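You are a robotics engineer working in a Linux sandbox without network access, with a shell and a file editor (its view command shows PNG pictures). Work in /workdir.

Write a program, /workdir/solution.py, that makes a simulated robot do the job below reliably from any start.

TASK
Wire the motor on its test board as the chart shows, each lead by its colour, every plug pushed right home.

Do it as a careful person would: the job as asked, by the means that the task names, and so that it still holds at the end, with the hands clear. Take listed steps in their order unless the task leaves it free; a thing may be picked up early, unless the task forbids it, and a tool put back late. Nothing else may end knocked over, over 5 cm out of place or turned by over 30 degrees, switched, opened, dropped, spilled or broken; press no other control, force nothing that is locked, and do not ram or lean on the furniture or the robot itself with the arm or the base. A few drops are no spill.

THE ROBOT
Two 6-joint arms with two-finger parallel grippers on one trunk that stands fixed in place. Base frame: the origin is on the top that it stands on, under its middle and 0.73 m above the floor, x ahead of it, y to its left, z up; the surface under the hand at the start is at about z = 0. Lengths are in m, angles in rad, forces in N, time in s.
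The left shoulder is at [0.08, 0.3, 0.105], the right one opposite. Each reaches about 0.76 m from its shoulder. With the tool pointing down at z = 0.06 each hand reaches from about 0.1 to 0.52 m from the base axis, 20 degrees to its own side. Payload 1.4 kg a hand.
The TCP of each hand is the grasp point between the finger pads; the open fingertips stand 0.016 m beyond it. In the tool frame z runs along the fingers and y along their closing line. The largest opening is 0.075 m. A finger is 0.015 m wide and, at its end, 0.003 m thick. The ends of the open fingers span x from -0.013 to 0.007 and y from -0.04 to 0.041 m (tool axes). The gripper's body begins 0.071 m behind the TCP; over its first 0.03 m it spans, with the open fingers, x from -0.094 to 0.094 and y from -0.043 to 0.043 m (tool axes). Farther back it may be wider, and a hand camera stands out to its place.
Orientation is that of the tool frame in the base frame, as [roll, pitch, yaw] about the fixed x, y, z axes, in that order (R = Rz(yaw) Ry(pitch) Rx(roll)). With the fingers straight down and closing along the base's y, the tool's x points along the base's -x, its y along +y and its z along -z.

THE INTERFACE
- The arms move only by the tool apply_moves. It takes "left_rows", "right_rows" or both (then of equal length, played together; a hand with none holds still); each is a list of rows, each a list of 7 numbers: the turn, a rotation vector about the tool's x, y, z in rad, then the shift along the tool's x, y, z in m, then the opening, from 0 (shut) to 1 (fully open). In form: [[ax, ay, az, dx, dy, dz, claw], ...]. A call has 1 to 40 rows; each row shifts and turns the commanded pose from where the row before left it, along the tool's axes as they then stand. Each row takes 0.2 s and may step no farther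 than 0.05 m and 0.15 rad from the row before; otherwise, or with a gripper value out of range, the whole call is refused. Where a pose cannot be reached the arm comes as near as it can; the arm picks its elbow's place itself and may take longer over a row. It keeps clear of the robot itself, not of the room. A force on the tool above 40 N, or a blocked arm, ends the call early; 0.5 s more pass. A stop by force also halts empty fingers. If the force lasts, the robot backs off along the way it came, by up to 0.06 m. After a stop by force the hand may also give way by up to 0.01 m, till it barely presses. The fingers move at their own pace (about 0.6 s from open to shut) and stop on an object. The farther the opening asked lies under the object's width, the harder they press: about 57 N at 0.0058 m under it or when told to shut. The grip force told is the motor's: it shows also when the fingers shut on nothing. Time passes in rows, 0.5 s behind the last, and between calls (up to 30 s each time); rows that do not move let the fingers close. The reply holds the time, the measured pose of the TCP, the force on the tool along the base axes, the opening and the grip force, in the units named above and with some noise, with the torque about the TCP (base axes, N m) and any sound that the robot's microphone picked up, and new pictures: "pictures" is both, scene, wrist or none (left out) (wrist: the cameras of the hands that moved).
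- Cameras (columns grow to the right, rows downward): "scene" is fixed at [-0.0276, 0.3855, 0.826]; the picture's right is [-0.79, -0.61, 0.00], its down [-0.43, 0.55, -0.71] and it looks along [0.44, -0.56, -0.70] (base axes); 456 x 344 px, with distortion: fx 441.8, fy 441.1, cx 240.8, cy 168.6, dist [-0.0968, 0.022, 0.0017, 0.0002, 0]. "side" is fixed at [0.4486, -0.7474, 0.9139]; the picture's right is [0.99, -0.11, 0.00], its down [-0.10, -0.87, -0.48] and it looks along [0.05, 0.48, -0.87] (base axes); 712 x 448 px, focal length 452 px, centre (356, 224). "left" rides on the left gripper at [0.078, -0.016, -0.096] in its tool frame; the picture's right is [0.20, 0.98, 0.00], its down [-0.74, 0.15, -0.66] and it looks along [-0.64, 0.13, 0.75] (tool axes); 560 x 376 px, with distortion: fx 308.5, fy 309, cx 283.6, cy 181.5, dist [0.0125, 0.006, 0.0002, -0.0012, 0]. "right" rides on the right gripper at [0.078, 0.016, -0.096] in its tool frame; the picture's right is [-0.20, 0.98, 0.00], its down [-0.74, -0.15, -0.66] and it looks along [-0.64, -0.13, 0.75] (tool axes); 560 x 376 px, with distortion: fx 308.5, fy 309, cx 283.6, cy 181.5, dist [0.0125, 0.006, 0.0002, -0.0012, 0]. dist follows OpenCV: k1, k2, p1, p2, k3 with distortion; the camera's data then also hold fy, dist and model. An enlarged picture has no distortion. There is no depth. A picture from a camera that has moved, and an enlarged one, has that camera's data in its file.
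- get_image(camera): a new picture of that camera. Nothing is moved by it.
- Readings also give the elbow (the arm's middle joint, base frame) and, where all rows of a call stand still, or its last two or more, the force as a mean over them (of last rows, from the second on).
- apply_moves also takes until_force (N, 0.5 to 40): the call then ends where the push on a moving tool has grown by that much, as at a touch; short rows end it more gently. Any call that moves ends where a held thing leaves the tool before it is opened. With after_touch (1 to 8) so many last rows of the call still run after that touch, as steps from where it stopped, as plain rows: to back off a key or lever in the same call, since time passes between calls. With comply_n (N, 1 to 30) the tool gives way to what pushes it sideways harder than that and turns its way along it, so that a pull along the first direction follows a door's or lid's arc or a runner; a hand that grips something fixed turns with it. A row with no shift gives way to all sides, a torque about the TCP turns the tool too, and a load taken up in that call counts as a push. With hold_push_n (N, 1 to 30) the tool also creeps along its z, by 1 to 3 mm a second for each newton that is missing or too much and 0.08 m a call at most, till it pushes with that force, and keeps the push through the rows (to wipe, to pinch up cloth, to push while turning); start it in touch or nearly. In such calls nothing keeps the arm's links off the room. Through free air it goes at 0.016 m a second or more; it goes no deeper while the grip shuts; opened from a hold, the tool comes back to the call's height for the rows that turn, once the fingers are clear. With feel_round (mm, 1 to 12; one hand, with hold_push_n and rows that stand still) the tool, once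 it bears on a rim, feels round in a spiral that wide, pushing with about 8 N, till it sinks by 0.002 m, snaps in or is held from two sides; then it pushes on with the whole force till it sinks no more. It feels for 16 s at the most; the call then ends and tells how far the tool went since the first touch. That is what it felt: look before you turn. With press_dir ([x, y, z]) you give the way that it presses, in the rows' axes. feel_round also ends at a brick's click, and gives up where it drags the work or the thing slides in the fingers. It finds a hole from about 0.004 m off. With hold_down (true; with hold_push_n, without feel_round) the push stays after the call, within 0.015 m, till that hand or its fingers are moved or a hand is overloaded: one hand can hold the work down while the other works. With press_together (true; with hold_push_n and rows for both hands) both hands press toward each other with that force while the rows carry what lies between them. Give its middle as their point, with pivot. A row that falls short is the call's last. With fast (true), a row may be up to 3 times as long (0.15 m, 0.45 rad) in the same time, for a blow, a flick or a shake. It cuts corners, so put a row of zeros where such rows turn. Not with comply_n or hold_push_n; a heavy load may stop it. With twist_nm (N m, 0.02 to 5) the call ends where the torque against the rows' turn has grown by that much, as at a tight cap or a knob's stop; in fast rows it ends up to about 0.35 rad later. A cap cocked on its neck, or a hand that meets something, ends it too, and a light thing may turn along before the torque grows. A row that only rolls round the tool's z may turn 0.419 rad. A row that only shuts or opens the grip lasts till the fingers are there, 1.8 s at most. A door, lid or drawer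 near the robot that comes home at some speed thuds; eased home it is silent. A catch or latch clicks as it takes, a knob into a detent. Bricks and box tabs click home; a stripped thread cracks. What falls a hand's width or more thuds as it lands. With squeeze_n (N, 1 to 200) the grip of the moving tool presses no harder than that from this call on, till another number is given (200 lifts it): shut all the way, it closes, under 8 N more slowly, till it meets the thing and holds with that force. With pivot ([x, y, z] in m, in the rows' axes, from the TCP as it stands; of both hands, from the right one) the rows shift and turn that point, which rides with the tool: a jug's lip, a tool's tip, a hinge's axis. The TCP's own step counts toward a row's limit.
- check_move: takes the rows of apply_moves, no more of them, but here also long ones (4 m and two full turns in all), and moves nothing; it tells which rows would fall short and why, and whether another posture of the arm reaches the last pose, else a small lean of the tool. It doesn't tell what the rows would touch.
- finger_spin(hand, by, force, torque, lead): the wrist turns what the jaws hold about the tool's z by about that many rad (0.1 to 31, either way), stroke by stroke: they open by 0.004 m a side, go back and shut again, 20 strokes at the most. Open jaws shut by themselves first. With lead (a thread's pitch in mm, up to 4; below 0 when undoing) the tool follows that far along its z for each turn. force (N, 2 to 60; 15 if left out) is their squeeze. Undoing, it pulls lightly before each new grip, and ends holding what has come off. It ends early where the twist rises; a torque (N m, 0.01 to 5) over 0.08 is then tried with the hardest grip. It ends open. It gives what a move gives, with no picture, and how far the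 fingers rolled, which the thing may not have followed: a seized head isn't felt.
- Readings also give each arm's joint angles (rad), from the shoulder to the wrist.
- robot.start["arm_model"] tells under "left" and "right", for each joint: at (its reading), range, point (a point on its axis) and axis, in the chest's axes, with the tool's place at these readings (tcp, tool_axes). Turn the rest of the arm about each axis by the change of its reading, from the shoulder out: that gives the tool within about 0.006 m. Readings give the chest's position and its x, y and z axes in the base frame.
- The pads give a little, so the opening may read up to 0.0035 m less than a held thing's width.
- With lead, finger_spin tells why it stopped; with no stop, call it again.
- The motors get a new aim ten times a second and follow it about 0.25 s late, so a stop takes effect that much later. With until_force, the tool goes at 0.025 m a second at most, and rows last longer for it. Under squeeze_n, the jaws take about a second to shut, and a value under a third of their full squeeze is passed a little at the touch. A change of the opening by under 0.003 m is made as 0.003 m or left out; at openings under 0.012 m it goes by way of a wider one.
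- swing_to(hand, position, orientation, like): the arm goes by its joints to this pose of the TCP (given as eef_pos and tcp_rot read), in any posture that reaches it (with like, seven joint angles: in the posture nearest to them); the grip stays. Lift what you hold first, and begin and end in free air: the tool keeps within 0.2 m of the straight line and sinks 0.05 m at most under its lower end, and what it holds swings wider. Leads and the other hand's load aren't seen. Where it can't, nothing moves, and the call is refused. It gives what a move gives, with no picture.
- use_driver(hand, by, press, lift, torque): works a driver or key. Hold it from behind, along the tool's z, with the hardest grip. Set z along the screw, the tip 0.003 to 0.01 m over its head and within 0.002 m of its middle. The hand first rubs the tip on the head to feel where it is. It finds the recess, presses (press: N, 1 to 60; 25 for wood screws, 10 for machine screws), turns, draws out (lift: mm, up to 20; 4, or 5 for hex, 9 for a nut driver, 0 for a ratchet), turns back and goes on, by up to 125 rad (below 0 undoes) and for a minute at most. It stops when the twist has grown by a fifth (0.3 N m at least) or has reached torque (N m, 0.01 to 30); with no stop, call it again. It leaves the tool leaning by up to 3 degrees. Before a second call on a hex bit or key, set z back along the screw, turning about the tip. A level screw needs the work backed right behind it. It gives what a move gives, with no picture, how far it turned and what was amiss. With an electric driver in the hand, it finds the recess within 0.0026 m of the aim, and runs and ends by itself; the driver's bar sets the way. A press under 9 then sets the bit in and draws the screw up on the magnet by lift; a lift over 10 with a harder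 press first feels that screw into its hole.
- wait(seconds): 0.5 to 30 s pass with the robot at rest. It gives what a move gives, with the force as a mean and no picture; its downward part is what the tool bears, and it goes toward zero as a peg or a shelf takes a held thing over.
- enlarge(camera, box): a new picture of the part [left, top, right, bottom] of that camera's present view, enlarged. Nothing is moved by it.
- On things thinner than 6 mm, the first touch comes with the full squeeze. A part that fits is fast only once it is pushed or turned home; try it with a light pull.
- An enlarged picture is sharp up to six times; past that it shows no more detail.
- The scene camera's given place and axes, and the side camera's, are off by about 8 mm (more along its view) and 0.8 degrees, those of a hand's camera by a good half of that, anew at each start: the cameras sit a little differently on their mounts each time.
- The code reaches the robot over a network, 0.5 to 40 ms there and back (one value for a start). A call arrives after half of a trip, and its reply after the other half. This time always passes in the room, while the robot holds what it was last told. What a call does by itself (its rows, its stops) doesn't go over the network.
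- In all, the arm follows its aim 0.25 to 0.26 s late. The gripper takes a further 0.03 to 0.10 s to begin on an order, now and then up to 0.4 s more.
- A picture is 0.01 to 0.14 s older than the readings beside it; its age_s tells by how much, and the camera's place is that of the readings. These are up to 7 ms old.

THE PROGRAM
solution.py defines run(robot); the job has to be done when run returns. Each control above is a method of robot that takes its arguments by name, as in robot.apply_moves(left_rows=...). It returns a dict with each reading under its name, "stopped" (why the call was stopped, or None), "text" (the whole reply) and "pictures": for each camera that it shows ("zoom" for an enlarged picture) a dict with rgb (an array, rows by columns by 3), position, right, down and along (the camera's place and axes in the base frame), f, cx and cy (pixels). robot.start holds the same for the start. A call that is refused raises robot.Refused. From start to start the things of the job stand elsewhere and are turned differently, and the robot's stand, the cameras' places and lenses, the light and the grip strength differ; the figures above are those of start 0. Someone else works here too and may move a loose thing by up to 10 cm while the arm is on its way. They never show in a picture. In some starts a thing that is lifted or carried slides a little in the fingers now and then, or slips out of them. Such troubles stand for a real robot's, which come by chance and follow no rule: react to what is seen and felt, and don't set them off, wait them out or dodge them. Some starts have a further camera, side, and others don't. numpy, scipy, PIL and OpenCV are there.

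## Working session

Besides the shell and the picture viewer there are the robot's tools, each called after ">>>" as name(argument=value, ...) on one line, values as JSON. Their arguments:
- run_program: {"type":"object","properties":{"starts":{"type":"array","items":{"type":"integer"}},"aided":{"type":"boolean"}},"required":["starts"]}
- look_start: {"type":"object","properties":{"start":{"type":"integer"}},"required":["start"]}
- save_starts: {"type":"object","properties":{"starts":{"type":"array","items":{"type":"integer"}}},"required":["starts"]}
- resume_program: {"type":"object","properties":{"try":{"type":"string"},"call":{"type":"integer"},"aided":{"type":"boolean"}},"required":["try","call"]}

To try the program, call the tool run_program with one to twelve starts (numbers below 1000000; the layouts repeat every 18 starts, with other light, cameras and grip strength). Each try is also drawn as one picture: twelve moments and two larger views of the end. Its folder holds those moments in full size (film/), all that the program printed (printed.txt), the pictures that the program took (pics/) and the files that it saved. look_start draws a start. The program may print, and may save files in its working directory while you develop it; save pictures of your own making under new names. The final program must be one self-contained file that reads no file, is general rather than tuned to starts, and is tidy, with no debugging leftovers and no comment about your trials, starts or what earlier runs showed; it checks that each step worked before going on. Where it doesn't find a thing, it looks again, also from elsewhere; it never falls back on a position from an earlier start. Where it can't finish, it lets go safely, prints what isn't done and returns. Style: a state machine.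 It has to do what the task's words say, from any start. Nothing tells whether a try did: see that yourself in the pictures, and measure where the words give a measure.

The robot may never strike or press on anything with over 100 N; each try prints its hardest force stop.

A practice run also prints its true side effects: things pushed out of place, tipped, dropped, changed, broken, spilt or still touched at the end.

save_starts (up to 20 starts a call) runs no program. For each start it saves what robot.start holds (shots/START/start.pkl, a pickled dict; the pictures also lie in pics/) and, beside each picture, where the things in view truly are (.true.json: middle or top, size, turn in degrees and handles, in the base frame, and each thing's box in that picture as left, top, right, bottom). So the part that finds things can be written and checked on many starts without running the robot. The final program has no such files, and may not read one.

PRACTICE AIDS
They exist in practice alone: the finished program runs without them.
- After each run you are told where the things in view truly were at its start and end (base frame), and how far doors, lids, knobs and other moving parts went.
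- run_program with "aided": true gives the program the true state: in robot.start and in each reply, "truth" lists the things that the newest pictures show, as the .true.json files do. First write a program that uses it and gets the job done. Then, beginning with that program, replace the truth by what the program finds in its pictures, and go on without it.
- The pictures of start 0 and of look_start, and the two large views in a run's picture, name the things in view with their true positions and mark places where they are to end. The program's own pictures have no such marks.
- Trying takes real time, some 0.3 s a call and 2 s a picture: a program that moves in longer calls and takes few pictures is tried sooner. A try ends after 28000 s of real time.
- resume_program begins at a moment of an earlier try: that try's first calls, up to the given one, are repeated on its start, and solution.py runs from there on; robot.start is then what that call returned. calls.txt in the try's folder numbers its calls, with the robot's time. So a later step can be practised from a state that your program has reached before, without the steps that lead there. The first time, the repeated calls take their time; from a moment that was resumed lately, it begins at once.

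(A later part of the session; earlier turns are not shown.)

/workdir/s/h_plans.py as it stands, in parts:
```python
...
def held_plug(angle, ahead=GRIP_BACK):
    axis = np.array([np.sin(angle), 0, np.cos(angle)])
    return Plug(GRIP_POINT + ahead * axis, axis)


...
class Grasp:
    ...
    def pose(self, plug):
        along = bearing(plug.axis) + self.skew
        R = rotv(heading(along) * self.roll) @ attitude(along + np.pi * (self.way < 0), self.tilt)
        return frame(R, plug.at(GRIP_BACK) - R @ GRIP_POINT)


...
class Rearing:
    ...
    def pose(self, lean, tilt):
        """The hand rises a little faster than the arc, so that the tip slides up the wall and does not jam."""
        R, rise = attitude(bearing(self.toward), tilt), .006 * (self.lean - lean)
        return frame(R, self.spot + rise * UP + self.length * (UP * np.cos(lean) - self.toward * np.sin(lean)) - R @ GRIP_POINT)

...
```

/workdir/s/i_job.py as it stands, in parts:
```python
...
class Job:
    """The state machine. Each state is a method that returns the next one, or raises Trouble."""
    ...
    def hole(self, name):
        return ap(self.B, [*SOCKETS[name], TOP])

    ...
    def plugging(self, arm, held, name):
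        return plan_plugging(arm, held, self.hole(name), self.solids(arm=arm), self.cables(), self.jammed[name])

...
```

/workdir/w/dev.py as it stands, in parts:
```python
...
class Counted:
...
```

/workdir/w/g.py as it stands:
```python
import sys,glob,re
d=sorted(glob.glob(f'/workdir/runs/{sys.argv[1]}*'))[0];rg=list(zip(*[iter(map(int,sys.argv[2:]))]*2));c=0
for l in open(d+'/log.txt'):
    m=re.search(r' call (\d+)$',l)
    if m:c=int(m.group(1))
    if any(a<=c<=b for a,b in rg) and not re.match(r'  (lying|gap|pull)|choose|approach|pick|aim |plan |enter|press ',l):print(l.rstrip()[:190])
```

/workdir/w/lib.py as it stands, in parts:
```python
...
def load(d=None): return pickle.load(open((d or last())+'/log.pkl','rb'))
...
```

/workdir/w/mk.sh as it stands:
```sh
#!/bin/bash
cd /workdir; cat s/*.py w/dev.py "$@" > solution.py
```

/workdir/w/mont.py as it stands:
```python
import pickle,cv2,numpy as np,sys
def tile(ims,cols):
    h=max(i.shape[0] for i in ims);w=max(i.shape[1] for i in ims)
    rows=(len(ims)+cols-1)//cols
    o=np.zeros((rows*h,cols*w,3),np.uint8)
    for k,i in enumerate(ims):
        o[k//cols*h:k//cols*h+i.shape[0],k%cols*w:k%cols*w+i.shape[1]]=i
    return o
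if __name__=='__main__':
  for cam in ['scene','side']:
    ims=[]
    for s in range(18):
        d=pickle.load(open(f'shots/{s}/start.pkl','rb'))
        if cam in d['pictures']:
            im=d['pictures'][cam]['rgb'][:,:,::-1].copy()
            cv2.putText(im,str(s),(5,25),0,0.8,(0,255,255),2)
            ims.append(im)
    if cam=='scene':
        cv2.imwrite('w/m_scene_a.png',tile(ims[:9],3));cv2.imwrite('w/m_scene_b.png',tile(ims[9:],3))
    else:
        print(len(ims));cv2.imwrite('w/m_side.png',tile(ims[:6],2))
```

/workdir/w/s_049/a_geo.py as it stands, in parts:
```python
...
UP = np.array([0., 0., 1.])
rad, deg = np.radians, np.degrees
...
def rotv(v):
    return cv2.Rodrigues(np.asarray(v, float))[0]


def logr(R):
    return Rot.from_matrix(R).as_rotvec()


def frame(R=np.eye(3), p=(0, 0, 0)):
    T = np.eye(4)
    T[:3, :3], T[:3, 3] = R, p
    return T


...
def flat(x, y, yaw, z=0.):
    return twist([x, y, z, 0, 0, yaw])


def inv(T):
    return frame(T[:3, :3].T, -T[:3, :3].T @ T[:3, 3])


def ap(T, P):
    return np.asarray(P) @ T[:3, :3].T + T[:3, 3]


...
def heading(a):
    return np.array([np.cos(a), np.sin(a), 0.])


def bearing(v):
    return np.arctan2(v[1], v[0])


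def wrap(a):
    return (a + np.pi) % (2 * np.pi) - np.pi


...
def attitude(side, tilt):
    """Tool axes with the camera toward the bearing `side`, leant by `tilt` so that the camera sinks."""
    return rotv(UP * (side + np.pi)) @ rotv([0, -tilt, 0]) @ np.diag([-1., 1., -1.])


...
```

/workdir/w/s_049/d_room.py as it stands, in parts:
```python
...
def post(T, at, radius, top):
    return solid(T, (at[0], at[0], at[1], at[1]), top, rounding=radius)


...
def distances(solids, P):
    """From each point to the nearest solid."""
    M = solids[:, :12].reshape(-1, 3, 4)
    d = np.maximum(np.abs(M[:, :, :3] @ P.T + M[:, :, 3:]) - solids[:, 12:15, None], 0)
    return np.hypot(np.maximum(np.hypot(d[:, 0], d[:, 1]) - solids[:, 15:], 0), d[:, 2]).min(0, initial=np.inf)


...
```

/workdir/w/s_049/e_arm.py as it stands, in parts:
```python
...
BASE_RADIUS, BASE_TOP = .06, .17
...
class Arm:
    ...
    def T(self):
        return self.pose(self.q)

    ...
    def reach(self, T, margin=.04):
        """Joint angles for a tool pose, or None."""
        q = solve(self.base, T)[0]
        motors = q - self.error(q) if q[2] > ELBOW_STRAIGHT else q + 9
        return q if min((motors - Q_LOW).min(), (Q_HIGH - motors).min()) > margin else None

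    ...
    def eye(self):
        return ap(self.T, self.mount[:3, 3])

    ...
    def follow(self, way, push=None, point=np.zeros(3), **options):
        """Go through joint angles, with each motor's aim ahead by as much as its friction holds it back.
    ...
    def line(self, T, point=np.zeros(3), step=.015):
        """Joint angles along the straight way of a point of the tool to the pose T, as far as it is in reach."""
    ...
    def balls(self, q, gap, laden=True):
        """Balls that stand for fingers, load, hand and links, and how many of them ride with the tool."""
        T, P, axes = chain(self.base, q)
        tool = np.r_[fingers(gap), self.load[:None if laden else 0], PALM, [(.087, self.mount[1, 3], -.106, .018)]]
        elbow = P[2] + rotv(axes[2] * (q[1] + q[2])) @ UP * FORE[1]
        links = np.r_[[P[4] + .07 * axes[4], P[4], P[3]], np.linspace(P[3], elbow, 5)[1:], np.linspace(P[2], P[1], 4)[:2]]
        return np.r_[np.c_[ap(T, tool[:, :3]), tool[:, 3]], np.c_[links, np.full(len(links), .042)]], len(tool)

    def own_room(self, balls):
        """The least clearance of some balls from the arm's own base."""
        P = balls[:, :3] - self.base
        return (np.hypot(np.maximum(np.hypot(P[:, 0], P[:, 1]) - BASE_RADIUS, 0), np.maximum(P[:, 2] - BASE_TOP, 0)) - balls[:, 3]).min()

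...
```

```bash
cd /workdir; sed -n 1,40p s/c_board.py; sed -n 55,113p s/a_geo.py; cat s/d_room.py; python3 w/f.py 049_start53 film 3 .8 13 9
```

```text
# --------------------------------------------------------------- the board
# Its own axes: x from the supply block to the capacitor's block, y from the sockets to the motor.
TOP, DISC = .05, .008
SOCKETS = dict(L=(-.1090, .0097), N=(-.1090, -.0354), PE=(-.1090, -.0805), U1=(-.0377, -.0354), U2=(-.0377, -.0805),
               E=(.0069, -.0805), Z1=(.0516, -.0354), Z2=(.0516, -.0805), C1=(.1258, -.0354), C2=(.1258, -.0805))
BLOCKS = [(-.1561, -.0863, -.1054, .0449), (-.0608, .0742, -.1054, .0047), (.0977, .1544, -.1054, .0047)]
PLATE, MAINS = (-.165, .165, -.115, .115), (-.146, -.097, .062, .102)
HOLES = np.array([(x, y, TOP) for x, y in SOCKETS.values()])


def inside(P, box, margin=0.):
    return (P[..., 0] > box[0] - margin) & (P[..., 0] < box[1] + margin) & (P[..., 1] > box[2] - margin) & (P[..., 1] < box[3] + margin)


def search_board(view, step=.004):
    """The board's rough pose from its white blocks, yellow box and dark plate, and how well they match."""
    G = grid(-.15, .95, -.8, .8, step, TOP)
    top = view.sample(view.pixels(G), cv2.GaussianBlur(view.rgb, (0, 0), .7))
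    bright = np.nan_to_num(top).min(-1)
    maps = [(likeness(top, 'white') * ramp(bright, 70, 130)).astype(np.float32), likeness(top, 'yellow'), likeness(top, 'wood')]
    T = grid(-.22, .2201, -.22, .2201, step, 0)
    best = (0, None)
    for yaw in rad(np.arange(0, 360, 4)):
        P = T @ rotv(UP * yaw)
        blocks = sum(inside(P, b) for b in BLOCKS) > 0
        rim = ~blocks & (sum(inside(P, b, .03) for b in BLOCKS) > 0)
        box, plate = inside(P, MAINS), inside(P, PLATE) & ~blocks
        masks = blocks / blocks.sum() - rim / rim.sum(), .4 * box / box.sum(), .6 * plate / plate.sum() - .6 * blocks / blocks.sum()
        score = sum(cv2.filter2D(m, -1, k.astype(np.float32), borderType=cv2.BORDER_CONSTANT) for m, k in zip(maps, masks))
        i = np.unravel_index(score.argmax(), score.shape)
        if score[i] > best[0]:
            best = (score[i], flat(*G[i][:2], yaw))
    return best


def find_discs(view, CB, step=.0015):
    """Socket discs (dark in blue on a white block) near the board as expected, in the board's plane."""
    G = grid(-.24, .24, -.2, .12, step, TOP)
    return np.array([np.cos(a), np.sin(a), 0.])


def bearing(v):
    return np.arctan2(v[1], v[0])


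def wrap(a):
    return (a + np.pi) % (2 * np.pi) - np.pi


def ramp(x, a, b):
    return np.clip((x - a) / (b - a), 0, 1)


def attitude(side, tilt):
    """Tool axes with the camera toward the bearing `side`, leant by `tilt` so that the camera sinks."""
    return rotv(UP * (side + np.pi)) @ rotv([0, -tilt, 0]) @ np.diag([-1., 1., -1.])


# -------------------------------------------------------------- kinematics
SHOULDER, UPPER, FORE, WRIST = (.02, .105), .264, (.245, .06), .074
FLANGE = frame([[0, 0, 1], [0, 1, 0], [-1, 0, 0]], (.1663, 0, -.044))
LINKS = np.array([(0, 0, 0), (SHOULDER[0], 0, SHOULDER[1]), (0, 0, UPPER), (FORE[0], 0, FORE[1]), (WRIST, 0, 0), (0, 0, 0)])
AXES = np.eye(3)[[2, 1, 1, 1, 2, 0]]
Q_LOW = np.array([-2.58, -1.535, -1.535, -1.535, -1.535, -2.059])
Q_HIGH = np.array([2.58, 2.059, 1.483, 1.535, 1.535, 2.059])
ELBOW_STRAIGHT = -.9
STIFFNESS = np.array([80., 80., 80., 15., 10., 10.])


def chain(base, q):
    """Tool pose, joint places and joint axes at the joint angles q."""
    R, p, places, axes = np.eye(3), np.array(base, float), [], []
    for link, axis, angle in zip(LINKS, AXES, q):
        p = p + R @ link
        places.append(p)
        axes.append(R @ axis)
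        R = R @ rotv(axis * angle)
    return frame(R, p) @ FLANGE, np.array(places), np.array(axes)


def solve(base, T):
    """Joint angles for a tool pose, and the room left to the nearest limit (below 0: out of reach)."""
    x, z = T[:3, 0], T[:3, 2]
    w = T[:3, 3] - base - FLANGE[0, 3] * z + FLANGE[2, 3] * x
    yaw = bearing(w)
    out, left = heading(yaw), heading(yaw + np.pi / 2)
    side, pitch = np.arcsin(np.clip(z @ left, -1, 1)), np.arctan2(-z[2], z @ out)
    r = w @ out - WRIST * np.cos(pitch) - SHOULDER[0]
    h = w[2] + WRIST * np.sin(pitch) - SHOULDER[1]
    fore, span = np.hypot(*FORE), np.hypot(r, h)
    bend = np.arccos(np.clip((span ** 2 - UPPER ** 2 - fore ** 2) / (2 * UPPER * fore), -1, 1))
    shoulder = np.arctan2(r, h) - np.arctan2(fore * np.sin(bend), UPPER + fore * np.cos(bend))
    elbow = bend - np.arctan2(*FORE)
    normal = out * np.sin(pitch) + UP * np.cos(pitch)
    roll = np.arctan2(x @ np.cross(normal, z), -x @ normal)
    q = np.array([yaw, shoulder, elbow, wrap(pitch - shoulder - elbow), side, roll])
    return q, min((q - Q_LOW).min(), (Q_HIGH - q).min(), 10 * (UPPER + fore - span))


# ---------------------------------------------------------------- the room
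CHART_SIZE, CHART_LEAN = (.42, .3), rad(30)
CHART_FACE = twist([0, 0, .005, np.pi / 2 - CHART_LEAN, 0, 0])
FINGER = np.array([(.002, .002, .012, .004), (-.004, .004, -.002, .008), (-.003, .008, -.022, .011), (-.024, .006, -.025, .008),
                   (-.008, .014, -.05, .015), (-.034, .008, -.035, .009), (-.045, .01, -.045, .012), (-.075, .012, -.06, .015)])
PALM = np.array([(x, y, -.088, .02) for x in (-.075, -.045, -.01) for y in (-.025, .025)] +
                [(-.044, 0, -.125, .035), (-.044, 0, -.17, .035), (.035, 0, -.125, .012), (.06, 0, -.11, .014)])


def solid(T, box, top, bottom=0., rounding=0.):
    """An upright box in the frame T, with its sides swollen by `rounding`."""
    low, high = np.array([box[0], box[2], bottom]), np.array([box[1], box[3], top])
    return np.r_[inv(T @ frame(p=(low + high) / 2))[:3].ravel(), (high - low) / 2, rounding]


def post(T, at, radius, top):
    return solid(T, (at[0], at[0], at[1], at[1]), top, rounding=radius)


def cube(at, half):
    return solid(frame(p=at), (-half, half, -half, half), half, -half)


def board_solids(B):
    return [solid(B, PLATE, .018), solid(B, MAINS, .047), solid(B, (-.048, .06, .03, .11), .097), solid(B, (-.072, -.04, .065, .075), .062),
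            post(B, (.125, .067), .017, .087)] + [solid(B, block, TOP) for block in BLOCKS]


def chart_solids(C):
    half = CHART_SIZE[0] / 2
    return [solid(C @ CHART_FACE, (-half, half, 0, CHART_SIZE[1]), 0, -.01), solid(C, (-half, half, 0, .195), .008),
            solid(C, (-half + .03, half - .03, .08, .195), .14)]


def distances(solids, P):
    """From each point to the nearest solid."""
    M = solids[:, :12].reshape(-1, 3, 4)
    d = np.maximum(np.abs(M[:, :, :3] @ P.T + M[:, :, 3:]) - solids[:, 12:15, None], 0)
    return np.hypot(np.maximum(np.hypot(d[:, 0], d[:, 1]) - solids[:, 15:], 0), d[:, 2]).min(0, initial=np.inf)


def cast(eye, rays, solids):
    """Where rays that point downward meet the solids or the table."""
    P = eye + 0 * rays
    for _ in range(50):
        P = P + rays * np.minimum(distances(solids, P), P[:, 2] / -rays[:, 2])[:, None]
    return P


def fingers(gap):
    """Balls (place and radius) that stand for the two fingers, tip first."""
    one = FINGER + [0, gap / 2, 0, 0]
    return np.stack([one, one * [1, -1, 1, 1]], 1).reshape(-1, 4)
/workdir/runs/049_start53 82
```

View /workdir/w/a.png

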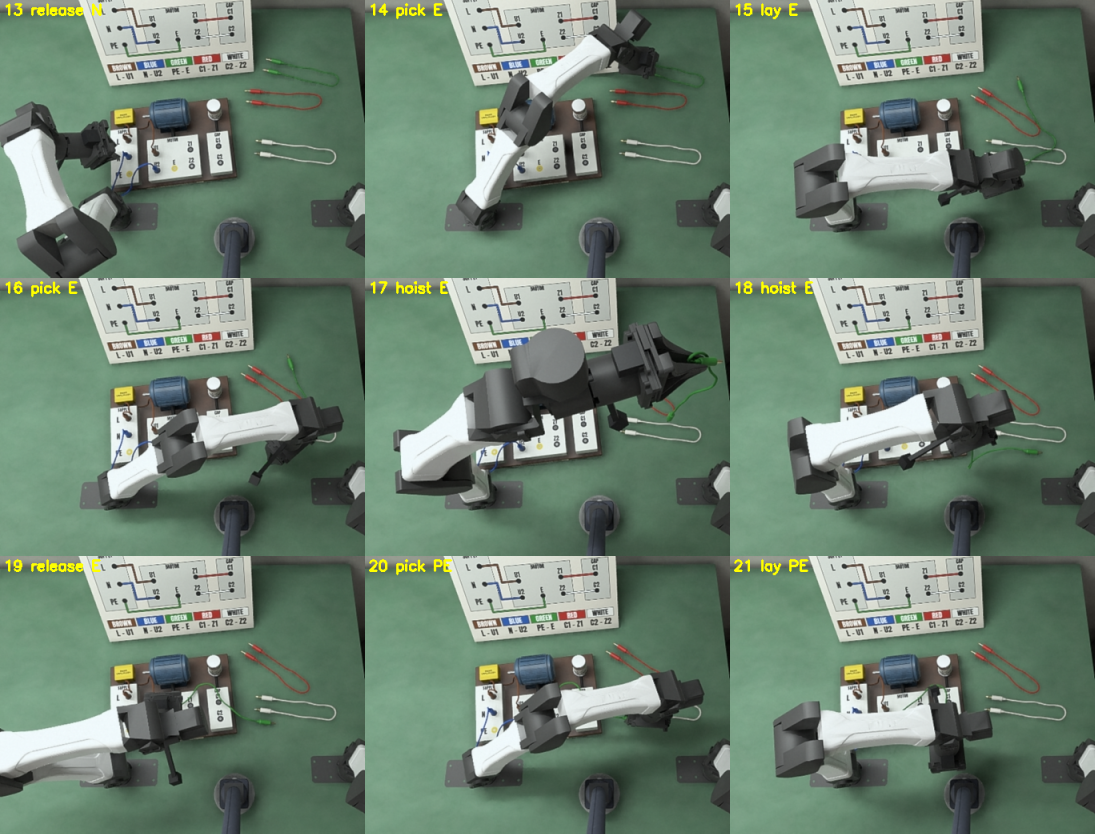

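```bash
cd /workdir; grep -h '^  why' runs/049*/log.txt runs/044*/log.txt | sed -E 's/row [0-9, ]+\(row [0-9]+: //; s/short by.*//' | sort | uniq -c; python3 w/g.py 049_start46 700 1130 | grep -v ASTRAY| cut -c1-170 | uniq -w 60
```

```text
     12   why every row is in reach
     12   why left hand would fall short: joint 6 at its end (1 is at the shoulder); 
      7   why left hand would fall short: the arm would meet the other arm; 
     55   why left hand would fall short: the arm would meet the robot's body; 
      1   why right hand would fall short: the arm would
      3   why right hand would fall short: the arm would meet the other arm; 
     37   why right hand would fall short: the arm would meet the robot's body; 
      1   why right hand would fall short: the arm would meet the robot's body; shor
  grip 0.0105 [-2.823 -0.04  16.093] 122
rear green E call 720
  hold ('E',) left 29 1.27
lay green E call 720
  laid [0.21  0.    0.006] 25
seek green E call 729
  plan left [0.216 0.004 0.006] -161 1.97 1 [ 0.  0. -5.] 0
  grip 0.0106 [-2.526  0.988 11.879] 86
rear green E call 753
  hold ('E',) left 29 1.27
  site [ 0.156 -0.089  0.028] 180 [66.    19.886]
  wall [-2.1  1.4]
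  arc 3.3:48+20/25 2.3:34+19/30 1.5:24+17/32 1.5:9+17/33
  held [11.963  0.463 45.433] [27.988  0.108] 0.99
hoist green E call 780
  spot [ 0.3  -0.18  0.  ]
hover green E call 804
  plugging left 1.18 60
  held [11.625  0.722 46.671] [29.562  0.092] 0.96
  joint [11.726  0.626 46.313] [29.109  0.061] 0.99
  board [-0.225  0.752  0.689] [-0.082  0.06   0.248] 8 8 10 8 8 10 10 10 6 4
  aimed 0.4 [ 0.1 -0.2 -3.2 -0.  -0.4  0.2]
  entry [-0.2  0.4  3.3] [1.8 1.2 5.9] N [ 3.   1.5 11.5 -0.  -1.  -0. ]
  press 9:13.1/9.1 11.5:14.2/15.1 14:16.0/15.7 16.5:20.3/15.5* 18:21.5/22.2* [ 5.1  1.2 21.5 -0.5 -1.6 -0.1]
release green E call 837
  board [-0.253 -0.576  0.676] [-0.154  0.086 -0.013] 8 8 10 8 8 8 10 10 7 0
  out E -0.4 0.74
seek green PE call 845
  plan left [ 0.24  -0.104  0.006] -14 1.98 -1 [ 0.  0. -5.] 42
  grip 0.0106 [-3.995  1.367  4.623] -86
rear green PE call 865
lay green PE call 865
  laid [ 0.12  -0.15   0.006] 10
seek green PE call 873
  plan left [ 0.12  -0.169  0.006] -93 1.81 1 [-12.  15.  15.] 61
  why left hand would fall short: row 17, 18, 19, 20, 21, 22, 23, 24, 25, 26 (row 17: the arm would meet the robot's body; short by 0.009 m and 0.122 rad; another posture
  why left hand would fall short: row 12, 13 (row 12: the arm would meet the robot's body; short by 0.003 m and 0.035 rad; no clear posture reaches the last pose from her
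  why left hand would fall short: row 1, 2, 3, 4, 5, 6, 7 (row 1: the arm would meet the robot's body; short by 0.003 m and 0.017 rad; no clear posture reaches the last p
  why left hand would fall short: row 2, 3, 4, 5, 6, 7 (row 2: the arm would meet the robot's body; short by 0.011 m and 0.105 rad; no clear posture reaches the last pose
  why left hand would fall short: row 1, 7, 8, 9, 10, 11, 12, 13, 14, 15, 16, 17, 18, 19, 20 (row 1: the arm would meet the robot's body; short by 0.003 m and 0.017 rad; 
  why left hand would fall short: row 1 (row 1: the arm would meet the robot's body; short by 0.009 m and 0.017 rad; another posture of the arm reaches the last pose)
TROUBLE the fingers do not get down to the plug
seek green PE call 929
  plan left [ 0.117 -0.17   0.006] -84 1.86 -1 [ 0.  0. 20.] 68
  why left hand would fall short: row 5, 6, 7 (row 5: the arm would meet the robot's body; short by 0.017 m and 0.017 rad; no clear posture reaches the last pose from her
  why left hand would fall short: row 2, 3 (row 2: the arm would meet the robot's body; short by 0.021 m and 0.052 rad; no clear posture reaches the last pose from here; 
  why left hand would fall short: row 1, 2, 3, 5, 6, 7, 8, 9, 10, 11 (row 1: the arm would meet the robot's body; short by 0.003 m and 0.017 rad; no clear posture reaches
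  grip 0.0 [ -0.024 -39.944  20.014] -66
TROUBLE the grip missed the plug
drop green PE call 979
seek green PE call 982
  plan left [ 0.122 -0.168  0.006] -90 1.88 -1 [ 0.  0. 20.] 75
  why left hand would fall short: row 17, 18, 19, 20, 21, 22, 23, 24, 25, 26 (row 17: the arm would meet the robot's body; short by 0.009 m and 0.122 rad; another posture
  why left hand would fall short: row 12, 13 (row 12: the arm would meet the robot's body; short by 0.006 m and 0.07 rad; no clear posture reaches the last pose from here
  why left hand would fall short: row 2, 3, 4, 5, 6, 7 (row 2: the arm would meet the robot's body; short by 0.011 m and 0.105 rad; no clear posture reaches the last pose
  why left hand would fall short: row 1, 2, 3, 4, 5, 6, 7 (row 1: the arm would meet the robot's body; short by 0.003 m and 0.017 rad; no clear posture reaches the last p
  why left hand would fall short: row 2, 3, 4, 5, 6, 7 (row 2: the arm would meet the robot's body; short by 0.011 m and 0.105 rad; no clear posture reaches the last pose
  why left hand would fall short: row 6, 7, 8, 9, 10, 11, 12, 13, 14, 15, 16, 17, 18, 19, 20 (row 6: the arm would meet the robot's body; short by 0.004 m and 0.035 rad; 
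  why left hand would fall short: row 1 (row 1: the arm would meet the robot's body; short by 0.008 m and 0.017 rad; another posture of the arm reaches the last pose)
TROUBLE the fingers do not get down to the plug
unplug green PE call 1042
  hold ('E',) left 29 1.27
  why left hand would fall short: row 1 (row 1: the arm would meet the robot's body; short by 0.01 m and 0.035 rad; another posture of the arm reaches the last pose)
  board [-1.808  1.64   0.971] [-0.239  0.336  0.234] 0 0 0 4 0 8 8 10 0 0
  out E 1.0 0.67
  why left hand would fall short: row 1 (row 1: the arm would meet the robot's body; short by 0.008 m and 0.017 rad; another posture of the arm reaches the last pose)
  regripped 0.0 [ 61.4 136.7  -5.9  28.5   8.    8.4]
TROUBLE the grip missed the plug
drop green E call 1076
  why left hand would fall short: row 1 (row 1: the arm would meet the robot's body; short by 0.01 m and 0.035 rad; another posture of the arm reaches the last pose)
  board [-1.441  1.849  1.138] [-0.228  0.231  0.391] 0 0 0 4 0 8 8 9 0 0
  out E 1.0 0.66
locate green E call 1082
  located [-0.16  -0.601 -0.933] 0.1 0 0 0 4 6 6 10 10 8 0
seek green PE call 1086
  plan left [ 0.114 -0.171  0.006] -75 1.83 -1 [ 0.  0. 20.] 68
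  why left hand would fall short: row 5, 6, 7 (row 5: the arm would meet the robot's body; short by 0.018 m and 0.017 rad; no clear posture reaches the last pose from her
  why left hand would fall short: row 2, 3 (row 2: the arm would meet the robot's body; short by 0.021 m and 0.07 rad; no clear posture reaches the last pose from here; i
  why left hand would fall short: row 4, 5, 6, 7, 9, 10, 11, 12, 13 (row 4: the arm would meet the robot's body; short by 0.003 m and 0.0 rad; no clear posture reaches th
  grip 0.0 [ -2.003 -42.469  19.544] -67
TROUBLE the grip missed the plug
```

```bash
cd /workdir; cat w/lib.py; cat > w/t51.py <<'E'
exec(open('/workdir/w/lib.py').read())
class Rb:
    start=pickle.load(open('/workdir/shots/1/start.pkl','rb'))
for name,(x,y,yaw) in dict(l17=(.254,.168,-84),l10=(.273,.171,-83),l11=(.265,.177,-84)).items():
    job=Job(Rb);job.B=flat(x,y,rad(yaw));job.worker=job.arm=job.arms[0];job.seated=dict(L='brown',U1='brown',N='blue',U2='blue',E='green');job.socket='PE'
    print(name,job.hole('PE'),np.linalg.norm((job.hole('PE')-job.arm.base)[:2]))
    for arm in job.arms:
        out=[]
        for a in range(-20,50,5):
            c,b=job.plugging(arm,held_plug(rad(a)),'PE')
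            out.append(f'{a}:{c:.1f}'+('' if b is None else f'@{deg(wrap(b-bearing(arm.base-job.hole("PE")))):.0f}'))
        print(' ',arm.hand,*out)
E
python3 w/t51.py
```

```text
import glob,pickle,json,sys,os,time
sys.path.insert(0,'/workdir/w')
for f in sorted(glob.glob('/workdir/s/*.py')):exec(compile(open(f).read(),f,'exec'))
from mont import tile
np.set_printoptions(precision=4,suppress=True,linewidth=170)
def truth(s,name):
    out=[]
    for f in glob.glob(f'/workdir/shots/{s}/pics/*.true.json'):
        for t in json.load(open(f))['things']:
            if t['name']==name and all(t['centre']!=o['centre'] for o in out):out.append(t)
    return out
def bgr(v): return np.ascontiguousarray(np.clip(np.nan_to_num(v.rgb if hasattr(v,'rgb') else v),0,255)[...,::-1].astype('u1'))
def dots(im,uv,c,r=1):
    for u in np.reshape(uv,(-1,2)):
        if np.abs(u).max()<3000:cv2.circle(im,tuple((u*16).astype(int)),r*16,c,-1,cv2.LINE_AA,4)
def show(ims,cols,s=1,name='/workdir/w/a.png'):
    cv2.imwrite(name,tile([cv2.resize(i,None,fx=s,fy=s,interpolation=cv2.INTER_AREA if s<1 else cv2.INTER_CUBIC) for i in ims],cols))
def fat(d):
    v=View.__new__(View);v.__dict__.update(d);v.whole=d['whole'].astype('f4');v.rgb=np.where(d['mask'][...,None],np.float32(np.nan),v.whole);return v
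def last(): return sorted(glob.glob('/workdir/runs/*'))[-1]
def load(d=None): return pickle.load(open((d or last())+'/log.pkl','rb'))
def label(im,t): cv2.putText(im,str(t),(4,18),0,.6,(0,255,255),2);return im
l17 [0.1625 0.268  0.05  ] 0.10742770681625151
  left -20:inf -15:inf -10:inf -5:1.7@50 0:1.9@60 5:inf 10:inf 15:inf 20:inf 25:inf 30:inf 35:inf 40:inf 45:inf
  right -20:inf -15:inf -10:inf -5:inf 0:inf 5:inf 10:inf 15:inf 20:inf 25:inf 30:inf 35:inf 40:1.9@-10 45:1.9@-10
l10 [0.1798 0.2694 0.05  ] 0.12366772111919014
  left -20:inf -15:inf -10:1.2@30 -5:1.3@40 0:1.2@50 5:0.9@50 10:1.7@50 15:2.2@-80 20:inf 25:inf 30:inf 35:inf 40:inf 45:inf
  right -20:inf -15:inf -10:inf -5:inf 0:inf 5:inf 10:inf 15:inf 20:inf 25:inf 30:inf 35:inf 40:1.1@-20 45:1.1@-10
l11 [0.1735 0.277  0.05  ] 0.11585570713444879
  left -20:inf -15:inf -10:inf -5:1.5@40 0:1.4@50 5:1.5@50 10:inf 15:inf 20:inf 25:inf 30:inf 35:inf 40:inf 45:inf
  right -20:inf -15:inf -10:inf -5:inf 0:inf 5:inf 10:inf 15:inf 20:inf 25:inf 30:inf 35:inf 40:1.4@-10 45:1.3@-10
```

```bash
cd /workdir; cat > w/x10.py <<'E'
def run(robot):
    robot=Counted(robot);job=Job(robot);L,R=job.arms;rng=np.random.default_rng(SEED);out=[]
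    none=np.array([post(np.eye(4),(9,9),.01,.1)])
    def park(a):
        q=np.array([a.q[0],-.55,.35,1.,0,0]);a.follow([q,np.r_[np.sign(a.base[1])*.6,q[1:]]])
    def ready(a):a.gap=.03;a.follow([np.array([0,-.1,.1,1.2,0,0])])
    def probe(a,kind):
        o=job.arms[a is L]
        c=dict(post=np.array([.02,0,0]),own=a.base,other=o.base)[kind]
        for _ in range(3000):
            b=rng.uniform(-1.7,1.7);d=heading(b);z=rng.choice([.006,.006,.075,.075,.15])
            if kind=='other':b=-np.sign(o.base[1])*rng.uniform(0,1.6);d=heading(b);z=rng.choice([.075,.075,.12])
            if kind=='own':b=-np.sign(a.base[1])*rng.uniform(-.6,1.6);d=heading(b)
            side=rng.uniform(-np.pi,np.pi);Rm=rotv(heading(side)*rng.uniform(-.3,.3)*(rng.random()<.4))@attitude(side,rng.uniform(-.4,.75))
            sol=none if kind=='own' else np.array([post(np.eye(4),c[:2],.032,1.) if kind=='post' else post(np.eye(4),c[:2],BASE_RADIUS,BASE_TOP)])
            rs=np.arange(.3,.02,-.004);qs=[]
            for r in rs:
                q=a.reach(frame(Rm,c+r*d+z*UP),.03)
                if q is None:
                    if qs:break
                    continue
                bl,n=a.balls(q,.03);room=a.own_room(bl[:n]) if kind=='own' else (distances(sol,bl[:,:3])-bl[:,3]).min()
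                qs.append((q,room))
                if room<-.02:break
            if len(qs)<12 or qs[-1][1]>0 or qs[0][1]<.045:continue
            qs=[q for q,_ in qs][-28:];break
        else:return
        way=[a.aim+(qs[0]-a.aim)*t for t in np.linspace(0,1,12)[1:-1]]+qs
        if any(a.pose(q)[2,3]<-.02 for q in way):return
        poses=[a.pose(q) for q in [a.aim]+way]
        rows=[[*logr(d[:3,:3]),*d[:3,3],.4] for d in (inv(x)@y for x,y in zip(poses,poses[1:]))]
        try:t=robot.check_move(**{a.hand+'_rows':rows})['text']
        except robot.Refused as e:t='refused '+str(e)
        out.append((a.hand,kind,np.array(way),o.q,t))
    for a,o in ((L,R),(R,L)):
        ready(a);park(o)
        for k in range(N):probe(a,('post','own','other')[k%3])
    pickle.dump(out,open('probe.pkl','wb'))
SEED=0;N=240
E
bash w/mk.sh w/x10.py
```

```text
(no output)
```

>>> run_program(starts=[0])

```text
start 0: the program ran to its end; ended at 78 s after 490 calls; force stops 0; side effects: none; picture: runs/050_start0/film.png
truly, at the start (base frame, m): brown lead middle [0.694, -0.322, 0.002]; brown plug middle [0.597, -0.26, 0.006], turned 55.0 degrees; brown plug middle [0.621, -0.233, 0.006], turned 50.0 degrees; blue lead middle [0.467, -0.482, 0.002]; blue plug middle [0.357, -0.451, 0.006], turned 67.0 degrees; blue plug middle [0.372, -0.418, 0.006], turned 67.0 degrees; green lead middle [0.72, -0.214, 0.002]; green plug middle [0.657, -0.118, 0.006], turned 30.0 degrees; green plug middle [0.69, -0.103, 0.006], turned 26.0 degrees; red lead middle [0.623, -0.364, 0.002]; red plug middle [0.53, -0.297, 0.006], turned 117.0 degrees; red plug middle [0.555, -0.272, 0.006], turned -141.0 degrees; white lead middle [0.555, -0.437, 0.002]; white plug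 middle [0.476, -0.354, 0.006], turned 41.0 degrees; white plug middle [0.505, -0.334, 0.006], turned 37.0 degrees; motor test board middle [0.353, -0.159, 0.048], turned -47.0 degrees
truly, at the end (base frame, m): brown lead middle [0.694, -0.322, 0.002]; brown plug middle [0.597, -0.26, 0.006], turned 55.0 degrees; brown plug middle [0.621, -0.233, 0.006], turned 50.0 degrees; blue lead middle [0.467, -0.482, 0.002]; blue plug middle [0.357, -0.451, 0.006], turned 67.0 degrees; blue plug middle [0.372, -0.418, 0.006], turned 67.0 degrees; green lead middle [0.72, -0.214, 0.002]; green plug middle [0.657, -0.118, 0.006], turned 30.0 degrees; green plug middle [0.69, -0.103, 0.006], turned 26.0 degrees; red lead middle [0.623, -0.364, 0.002]; red plug middle [0.53, -0.297, 0.006], turned 117.0 degrees; red plug middle [0.555, -0.272, 0.006], turned -141.0 degrees; white lead middle [0.555, -0.437, 0.002]; white plug middle [0.476, -0.354, 0.006], turned 41.0 degrees; white plug middle [0.505, -0.334, 0.006], turned 37.0 degrees; motor test board middle [0.353, -0.159, 0.048], turned -47.0 degrees
```

```bash
cd /workdir; cat > w/t52.py <<'E'
exec(open('/workdir/w/lib.py').read())
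import re,collections
class Rb:
    start=pickle.load(open('/workdir/shots/1/start.pkl','rb'))
job=Job(Rb);D=pickle.load(open('/workdir/runs/050_start0/probe.pkl','rb'))
cnt=collections.Counter();S=[]
for hand,kind,way,oq,t in D:
    m=re.search(r'fall short: row ([0-9, ]+)\(row (\d+): ([^;]+);',t)
    why=m.group(3) if m else t[:40]
    k=int(m.group(2)) if m else None
    cnt[kind,why,'early' if k and k<=11 else '']+=1
    a=job.arms[hand=='right']
    if k is None and 'refused' not in t:S.append((a,kind,way[-1],None,oq))
    elif k and k>11 and 'meet' in why:S.append((a,kind,way[k-2],way[k-1],oq))
if __name__=='__main__':
  for k,v in sorted(cnt.items()):print(k,v)
  for kind in('post','own','other'):
    rows=collections.defaultdict(list)
    for a,k,q,bad,oq in S:
        if k!=kind:continue
        b,n=a.balls(q,.03);c=dict(post=np.array([.02,0,0]),own=a.base,other=a.base*[1,-1,1])[kind]
        if kind=='own':b=b[:n]
        d=distances(np.array([post(np.eye(4),c[:2],.032,1.) if kind=='post' else post(np.eye(4),c[:2],BASE_RADIUS,BASE_TOP)]),b[:,:3])-b[:,3]
        i=d.argmin();rows[i,bad is None].append(round(d[i]*1000))
    print(kind)
    for k,v in sorted(rows.items()):print('  ',k,sorted(v))
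E
python3 w/t52.py
```

```text
('other', 'every row is in reach', '') 16
('other', 'the arm would meet the other arm', '') 104
('other', "the arm would meet the robot's body", '') 38
('other', "the arm would meet the robot's body", 'early') 2
('own', 'every row is in reach', '') 7
('own', "the arm would meet the robot's body", '') 126
('own', "the arm would meet the robot's body", 'early') 27
('post', 'every row is in reach', '') 67
('post', "the arm would meet the robot's body", '') 66
('post', "the arm would meet the robot's body", 'early') 27
post
   (np.int64(4), False) [-11, 3]
   (np.int64(5), False) [0]
   (np.int64(8), False) [-15, -15, -6, 1, 2]
   (np.int64(8), True) [-15]
   (np.int64(9), False) [0, 3]
   (np.int64(15), False) [-13, -9, -5]
   (np.int64(16), False) [-20, -20, -20, -20, -20, -16, -9]
   (np.int64(16), True) [-20, -20]
   (np.int64(17), False) [-4, 22]
   (np.int64(18), False) [-20]
   (np.int64(19), False) [-13]
   (np.int64(20), False) [-20, -20, -20, -10]
   (np.int64(20), True) [-19]
   (np.int64(21), False) [-20, -19, -9, -5]
   (np.int64(21), True) [-13]
   (np.int64(22), True) [-23, -22, -21, -20]
   (np.int64(25), False) [-14, -14, -14, -14, -14, -14, -7]
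   (np.int64(25), True) [-14, -14, -14]
   (np.int64(26), False) [-18, -18, -18, -18, -18, -18, -18, -18, -18, -18, -14, -14, -9, -2, 8]
   (np.int64(26), True) [-18, -8]
   (np.int64(27), False) [-18, -15, -14, -9, -8, -3, 5]
   (np.int64(27), True) [-25, -24, -24, -24, -23, -23, -23, -23, -23, -23, -23, -23, -23, -23, -22, -22, -21, -21, -21, -21, -21, -21, -21, -21, -20]
   (np.int64(28), False) [6]
   (np.int64(28), True) [-23, -23, -23, -22, -21, -21, -20, -20]
   (np.int64(29), False) [-7, -7]
   (np.int64(29), True) [-23, -23, -23, -22, -22, -22, -22, -21, -20, -20, -20]
   (np.int64(30), False) [-16]
   (np.int64(30), True) [-23, -23, -22, -22, -21, -21, -20, -20]
   (np.int64(31), False) [-16]
   (np.int64(31), True) [-22]
own
   (np.int64(1), False) [0, 2]
   (np.int64(4), False) [-8, -5]
   (np.int64(4), True) [-6, -5, -4, 0]
   (np.int64(5), False) [4]
   (np.int64(5), True) [-11, -10]
   (np.int64(8), False) [-6, -6, -5, -4, -3, 0, 2, 5, 6]
   (np.int64(9), False) [-12, -7, -6, -2, 0, 0, 0, 2, 4, 14, 34]
   (np.int64(14), False) [6, 46]
   (np.int64(16), False) [-11]
   (np.int64(17), False) [1, 33]
   (np.int64(18), False) [-5, -2, -2, 0, 3, 14, 18]
   (np.int64(19), False) [-5, -3, 38]
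   (np.int64(20), False) [-19, -6, -6, -5, -2, -2, -1, 0, 1, 1, 1, 5, 5, 6, 35, 43, 47, 51]
   (np.int64(21), False) [-10, -9, -8, -7, -5, -5, -5, -5, -2, -1, 0, 0, 1, 2, 3, 10, 13, 18, 19, 42]
   (np.int64(23), False) [-1, 6, 7, 32, 40]
   (np.int64(23), True) [-23]
   (np.int64(25), False) [-14, -14, -9, -2, 15, 17, 32]
   (np.int64(26), False) [-18, -18, -18, -17, -16, -13, -10, -9, -6, -4, -4, -4, -4, -4, -3, -2, -1, -1, -1, 0, 0, 1, 1, 3, 4, 7, 7, 7, 8, 10, 11, 15, 16, 18, 28, 45]
other
   (np.int64(1), False) [28]
   (np.int64(2), False) [43]
   (np.int64(2), True) [-6, -2]
   (np.int64(3), False) [-2]
   (np.int64(4), False) [22, 51]
   (np.int64(8), False) [-15, -15, 22, 25]
   (np.int64(9), False) [-5, -5, 23, 51, 59]
   (np.int64(10), False) [-9]
   (np.int64(10), True) [-9]
   (np.int64(11), False) [-5, -3]
   (np.int64(12), False) [7, 11, 19, 21, 25]
   (np.int64(13), False) [-1, 3, 12, 22]
   (np.int64(13), True) [-3]
   (np.int64(14), False) [-15, -15, -15, -15, -15, -15, -15, -15, -15, -15, -15, -15, -15, -14, -14, -13, -13, -13, -13, -13, -13, -12, -11, -10, -9, -8, -7, -7, -6, -4, -3, -3, -2, -2, 1, 1, 3, 6, 7, 10, 10, 10, 12, 16, 17, 21, 29, 30, 35, 46, 56, 57]
   (np.int64(14), True) [-15, -15]
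   (np.int64(15), False) [-15, -15, -15, -15, -15, -15, -15, -15, -15, -15, -15, -15, -14, -14, -14, -12, -12, -11, -10, -10, -10, -6, -6, -5, -2, -2, -1, 4, 5, 5, 6, 8, 12, 13, 14, 17, 20, 24, 31, 32, 40, 65]
   (np.int64(15), True) [-12, -10, -7, -6]
   (np.int64(16), False) [15, 27, 54]
   (np.int64(17), False) [20, 37, 50]
   (np.int64(17), True) [-3]
   (np.int64(19), False) [-16, -15, -14, -9]
   (np.int64(20), True) [-4]
   (np.int64(21), True) [-7]
   (np.int64(26), False) [-7, 1, 9, 14, 15, 24, 27, 37]
   (np.int64(26), True) [-11]
   (np.int64(27), False) [24, 50, 59, 81]
   (np.int64(27), True) [-5, -4]
```

```bash
cd /workdir; cat > w/t53.py <<'E'
__name__='x'
exec(open('/workdir/w/t52.py').read())
W=1000;im=np.full((W,W+500,3),255,'u1')
def px(p):return (int(500-p[1]*1000),int(700-p[0]*1000))
for c in ((.06,.3),(.06,-.3)):cv2.circle(im,px(c),60,(0,0,0),1)
cv2.circle(im,px((.02,0)),32,(0,0,0),1)
n=0
for hand,kind,way,oq,t in D:
    m=re.search(r'fall short: row ([0-9, ]+)\(row (\d+): ([^;]+);',t);a=job.arms[hand=='right']
    if kind!='post':continue
    k=int(m.group(2)) if m else len(way)
    q=way[k-1];T=a.pose(q);b,c=a.balls(q,.03);col=(0,160,0) if not m else (0,0,255)
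    cv2.line(im,px(T[:3,3]),px(ap(T,[-.044,0,-.17])),col,1);cv2.circle(im,px(T[:3,3]),3,col,-1);cv2.circle(im,px(b[c-1]),3,(255,0,0) if m else (200,200,0),-1)
    if m and n<28:n+=1;print(hand,k,q.round(2),T[:3,3].round(3),b[c-1,:3].round(3),b[c+1,:3].round(3))
cv2.imwrite('/workdir/w/a.png',im[400:950,100:900])
E
python3 w/t53.py
```

```text
left 29 [-1.43 -0.03  0.52  1.17  0.64 -1.71] [0.159 0.07  0.075] [0.035 0.02  0.107] [0.096 0.053 0.234]
left 20 [-1.37  0.32  0.43  0.62 -0.65  1.72] [ 0.07  -0.082  0.006] [ 0.2   -0.046  0.036] [ 0.127 -0.032  0.161]
left 36 [-1.49  0.07  0.37  0.93 -0.3   0.52] [0.056 0.004 0.075] [0.106 0.109 0.15 ] [0.084 0.001 0.245]
left 38 [-1.53 -0.06  0.79  0.75 -0.12  0.89] [0.083 0.078 0.006] [0.149 0.158 0.097] [0.07  0.066 0.177]
left 38 [-1.39  0.65  0.03  1.31 -0.2  -1.09] [ 0.044 -0.003  0.006] [-0.013 -0.04   0.126] [ 0.128 -0.071  0.14 ]
left 35 [-1.52  0.04  0.69  0.72  0.07 -0.55] [0.061 0.054 0.006] [-0.01   0.128  0.099] [0.072 0.038 0.177]
left 29 [-1.41  0.61  0.07  1.26 -0.05 -0.48] [0.076 0.02  0.006] [0.023 0.039 0.132] [ 0.119 -0.069  0.147]
left 35 [-1.46  0.21  0.22  1.16 -0.55  1.62] [ 0.048 -0.023  0.075] [0.176 0.003 0.12 ] [ 0.097 -0.019  0.24 ]
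left 38 [-1.9  -0.27  0.45  1.02  0.57 -1.24] [0.023 0.024 0.15 ] [-0.092  0.092  0.184] [-0.014  0.085  0.306]
left 36 [-1.49  0.05  0.11  1.42 -0.01 -1.27] [0.038 0.027 0.15 ] [-0.05   0.029  0.257] [0.083 0.017 0.316]
left 32 [-1.92 -0.23  0.66  1.14  0.01  1.99] [0.021 0.072 0.075] [0.094 0.024 0.182] [-0.012  0.104  0.241]
left 9 [-1.32 -0.62  1.03  1.18  0.11  0.73] [0.126 0.236 0.042] [0.14  0.316 0.154] [0.088 0.189 0.203]
left 38 [-1.38  0.2   0.29  1.17 -0.21 -1.67] [ 0.041 -0.012  0.075] [-0.013 -0.057  0.194] [ 0.118 -0.006  0.229]
left 24 [-1.91 -0.23  0.69  1.07  0.15  1.58] [0.052 0.073 0.075] [0.125 0.069 0.192] [-0.01   0.103  0.233]
left 28 [-1.24  0.06  0.76  0.78 -0.24 -1.44] [0.057 0.052 0.006] [0.003 0.025 0.13 ] [0.138 0.068 0.157]
left 27 [-1.39 -0.07  0.81  0.53 -0.25  0.67] [0.094 0.04  0.006] [0.14  0.152 0.072] [0.105 0.058 0.177]
left 10 [-1.91 -0.18  0.93  0.86  0.26  1.17] [0.081 0.116 0.019] [0.137 0.142 0.142] [-0.004  0.122  0.168]
left 34 [-1.3   0.18  0.62  0.8  -0.25 -1.91] [0.06  0.    0.006] [ 0.027 -0.059  0.126] [0.136 0.032 0.157]
left 23 [-1.33  0.06  0.68  0.76  0.47 -1.41] [0.16  0.049 0.006] [0.036 0.021 0.06 ] [0.122 0.046 0.174]
left 7 [-1.19 -0.58  0.81  1.17  0.    0.01] [0.107 0.184 0.084] [0.054 0.275 0.174] [0.112 0.169 0.255]
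left 9 [-1.69 -0.66  0.99  1.14 -0.15  1.42] [0.063 0.172 0.047] [0.165 0.198 0.135] [0.046 0.184 0.217]
left 33 [-1.46  0.01  0.16  1.16 -0.   -1.45] [ 0.054 -0.028  0.15 ] [-0.036 -0.02   0.255] [0.094 0.01  0.313]
left 30 [-1.42  0.39  0.29  0.89 -0.12 -1.48] [ 0.049 -0.048  0.006] [-0.023 -0.069  0.122] [ 0.112 -0.044  0.166]
left 30 [-1.44  0.43  0.21  1.06 -0.3   1.23] [ 0.09  -0.015  0.006] [0.19  0.032 0.09 ] [ 0.105 -0.05   0.174]
left 11 [-1.24 -0.12  0.89  0.91  0.04  0.33] [0.124 0.175 0.006] [0.108 0.25  0.121] [0.125 0.113 0.166]
left 35 [-1.5   0.07  0.66  0.53  0.14 -0.41] [0.088 0.006 0.006] [0.016 0.1   0.078] [0.081 0.017 0.178]
left 36 [-1.26  0.19  0.66  0.8  -0.36 -1.77] [0.048 0.015 0.006] [ 0.025 -0.039  0.131] [0.144 0.043 0.146]
left 7 [-0.88 -0.63  0.82  1.07  0.01 -0.01] [0.156 0.185 0.089] [0.069 0.262 0.163] [0.149 0.192 0.261]
```

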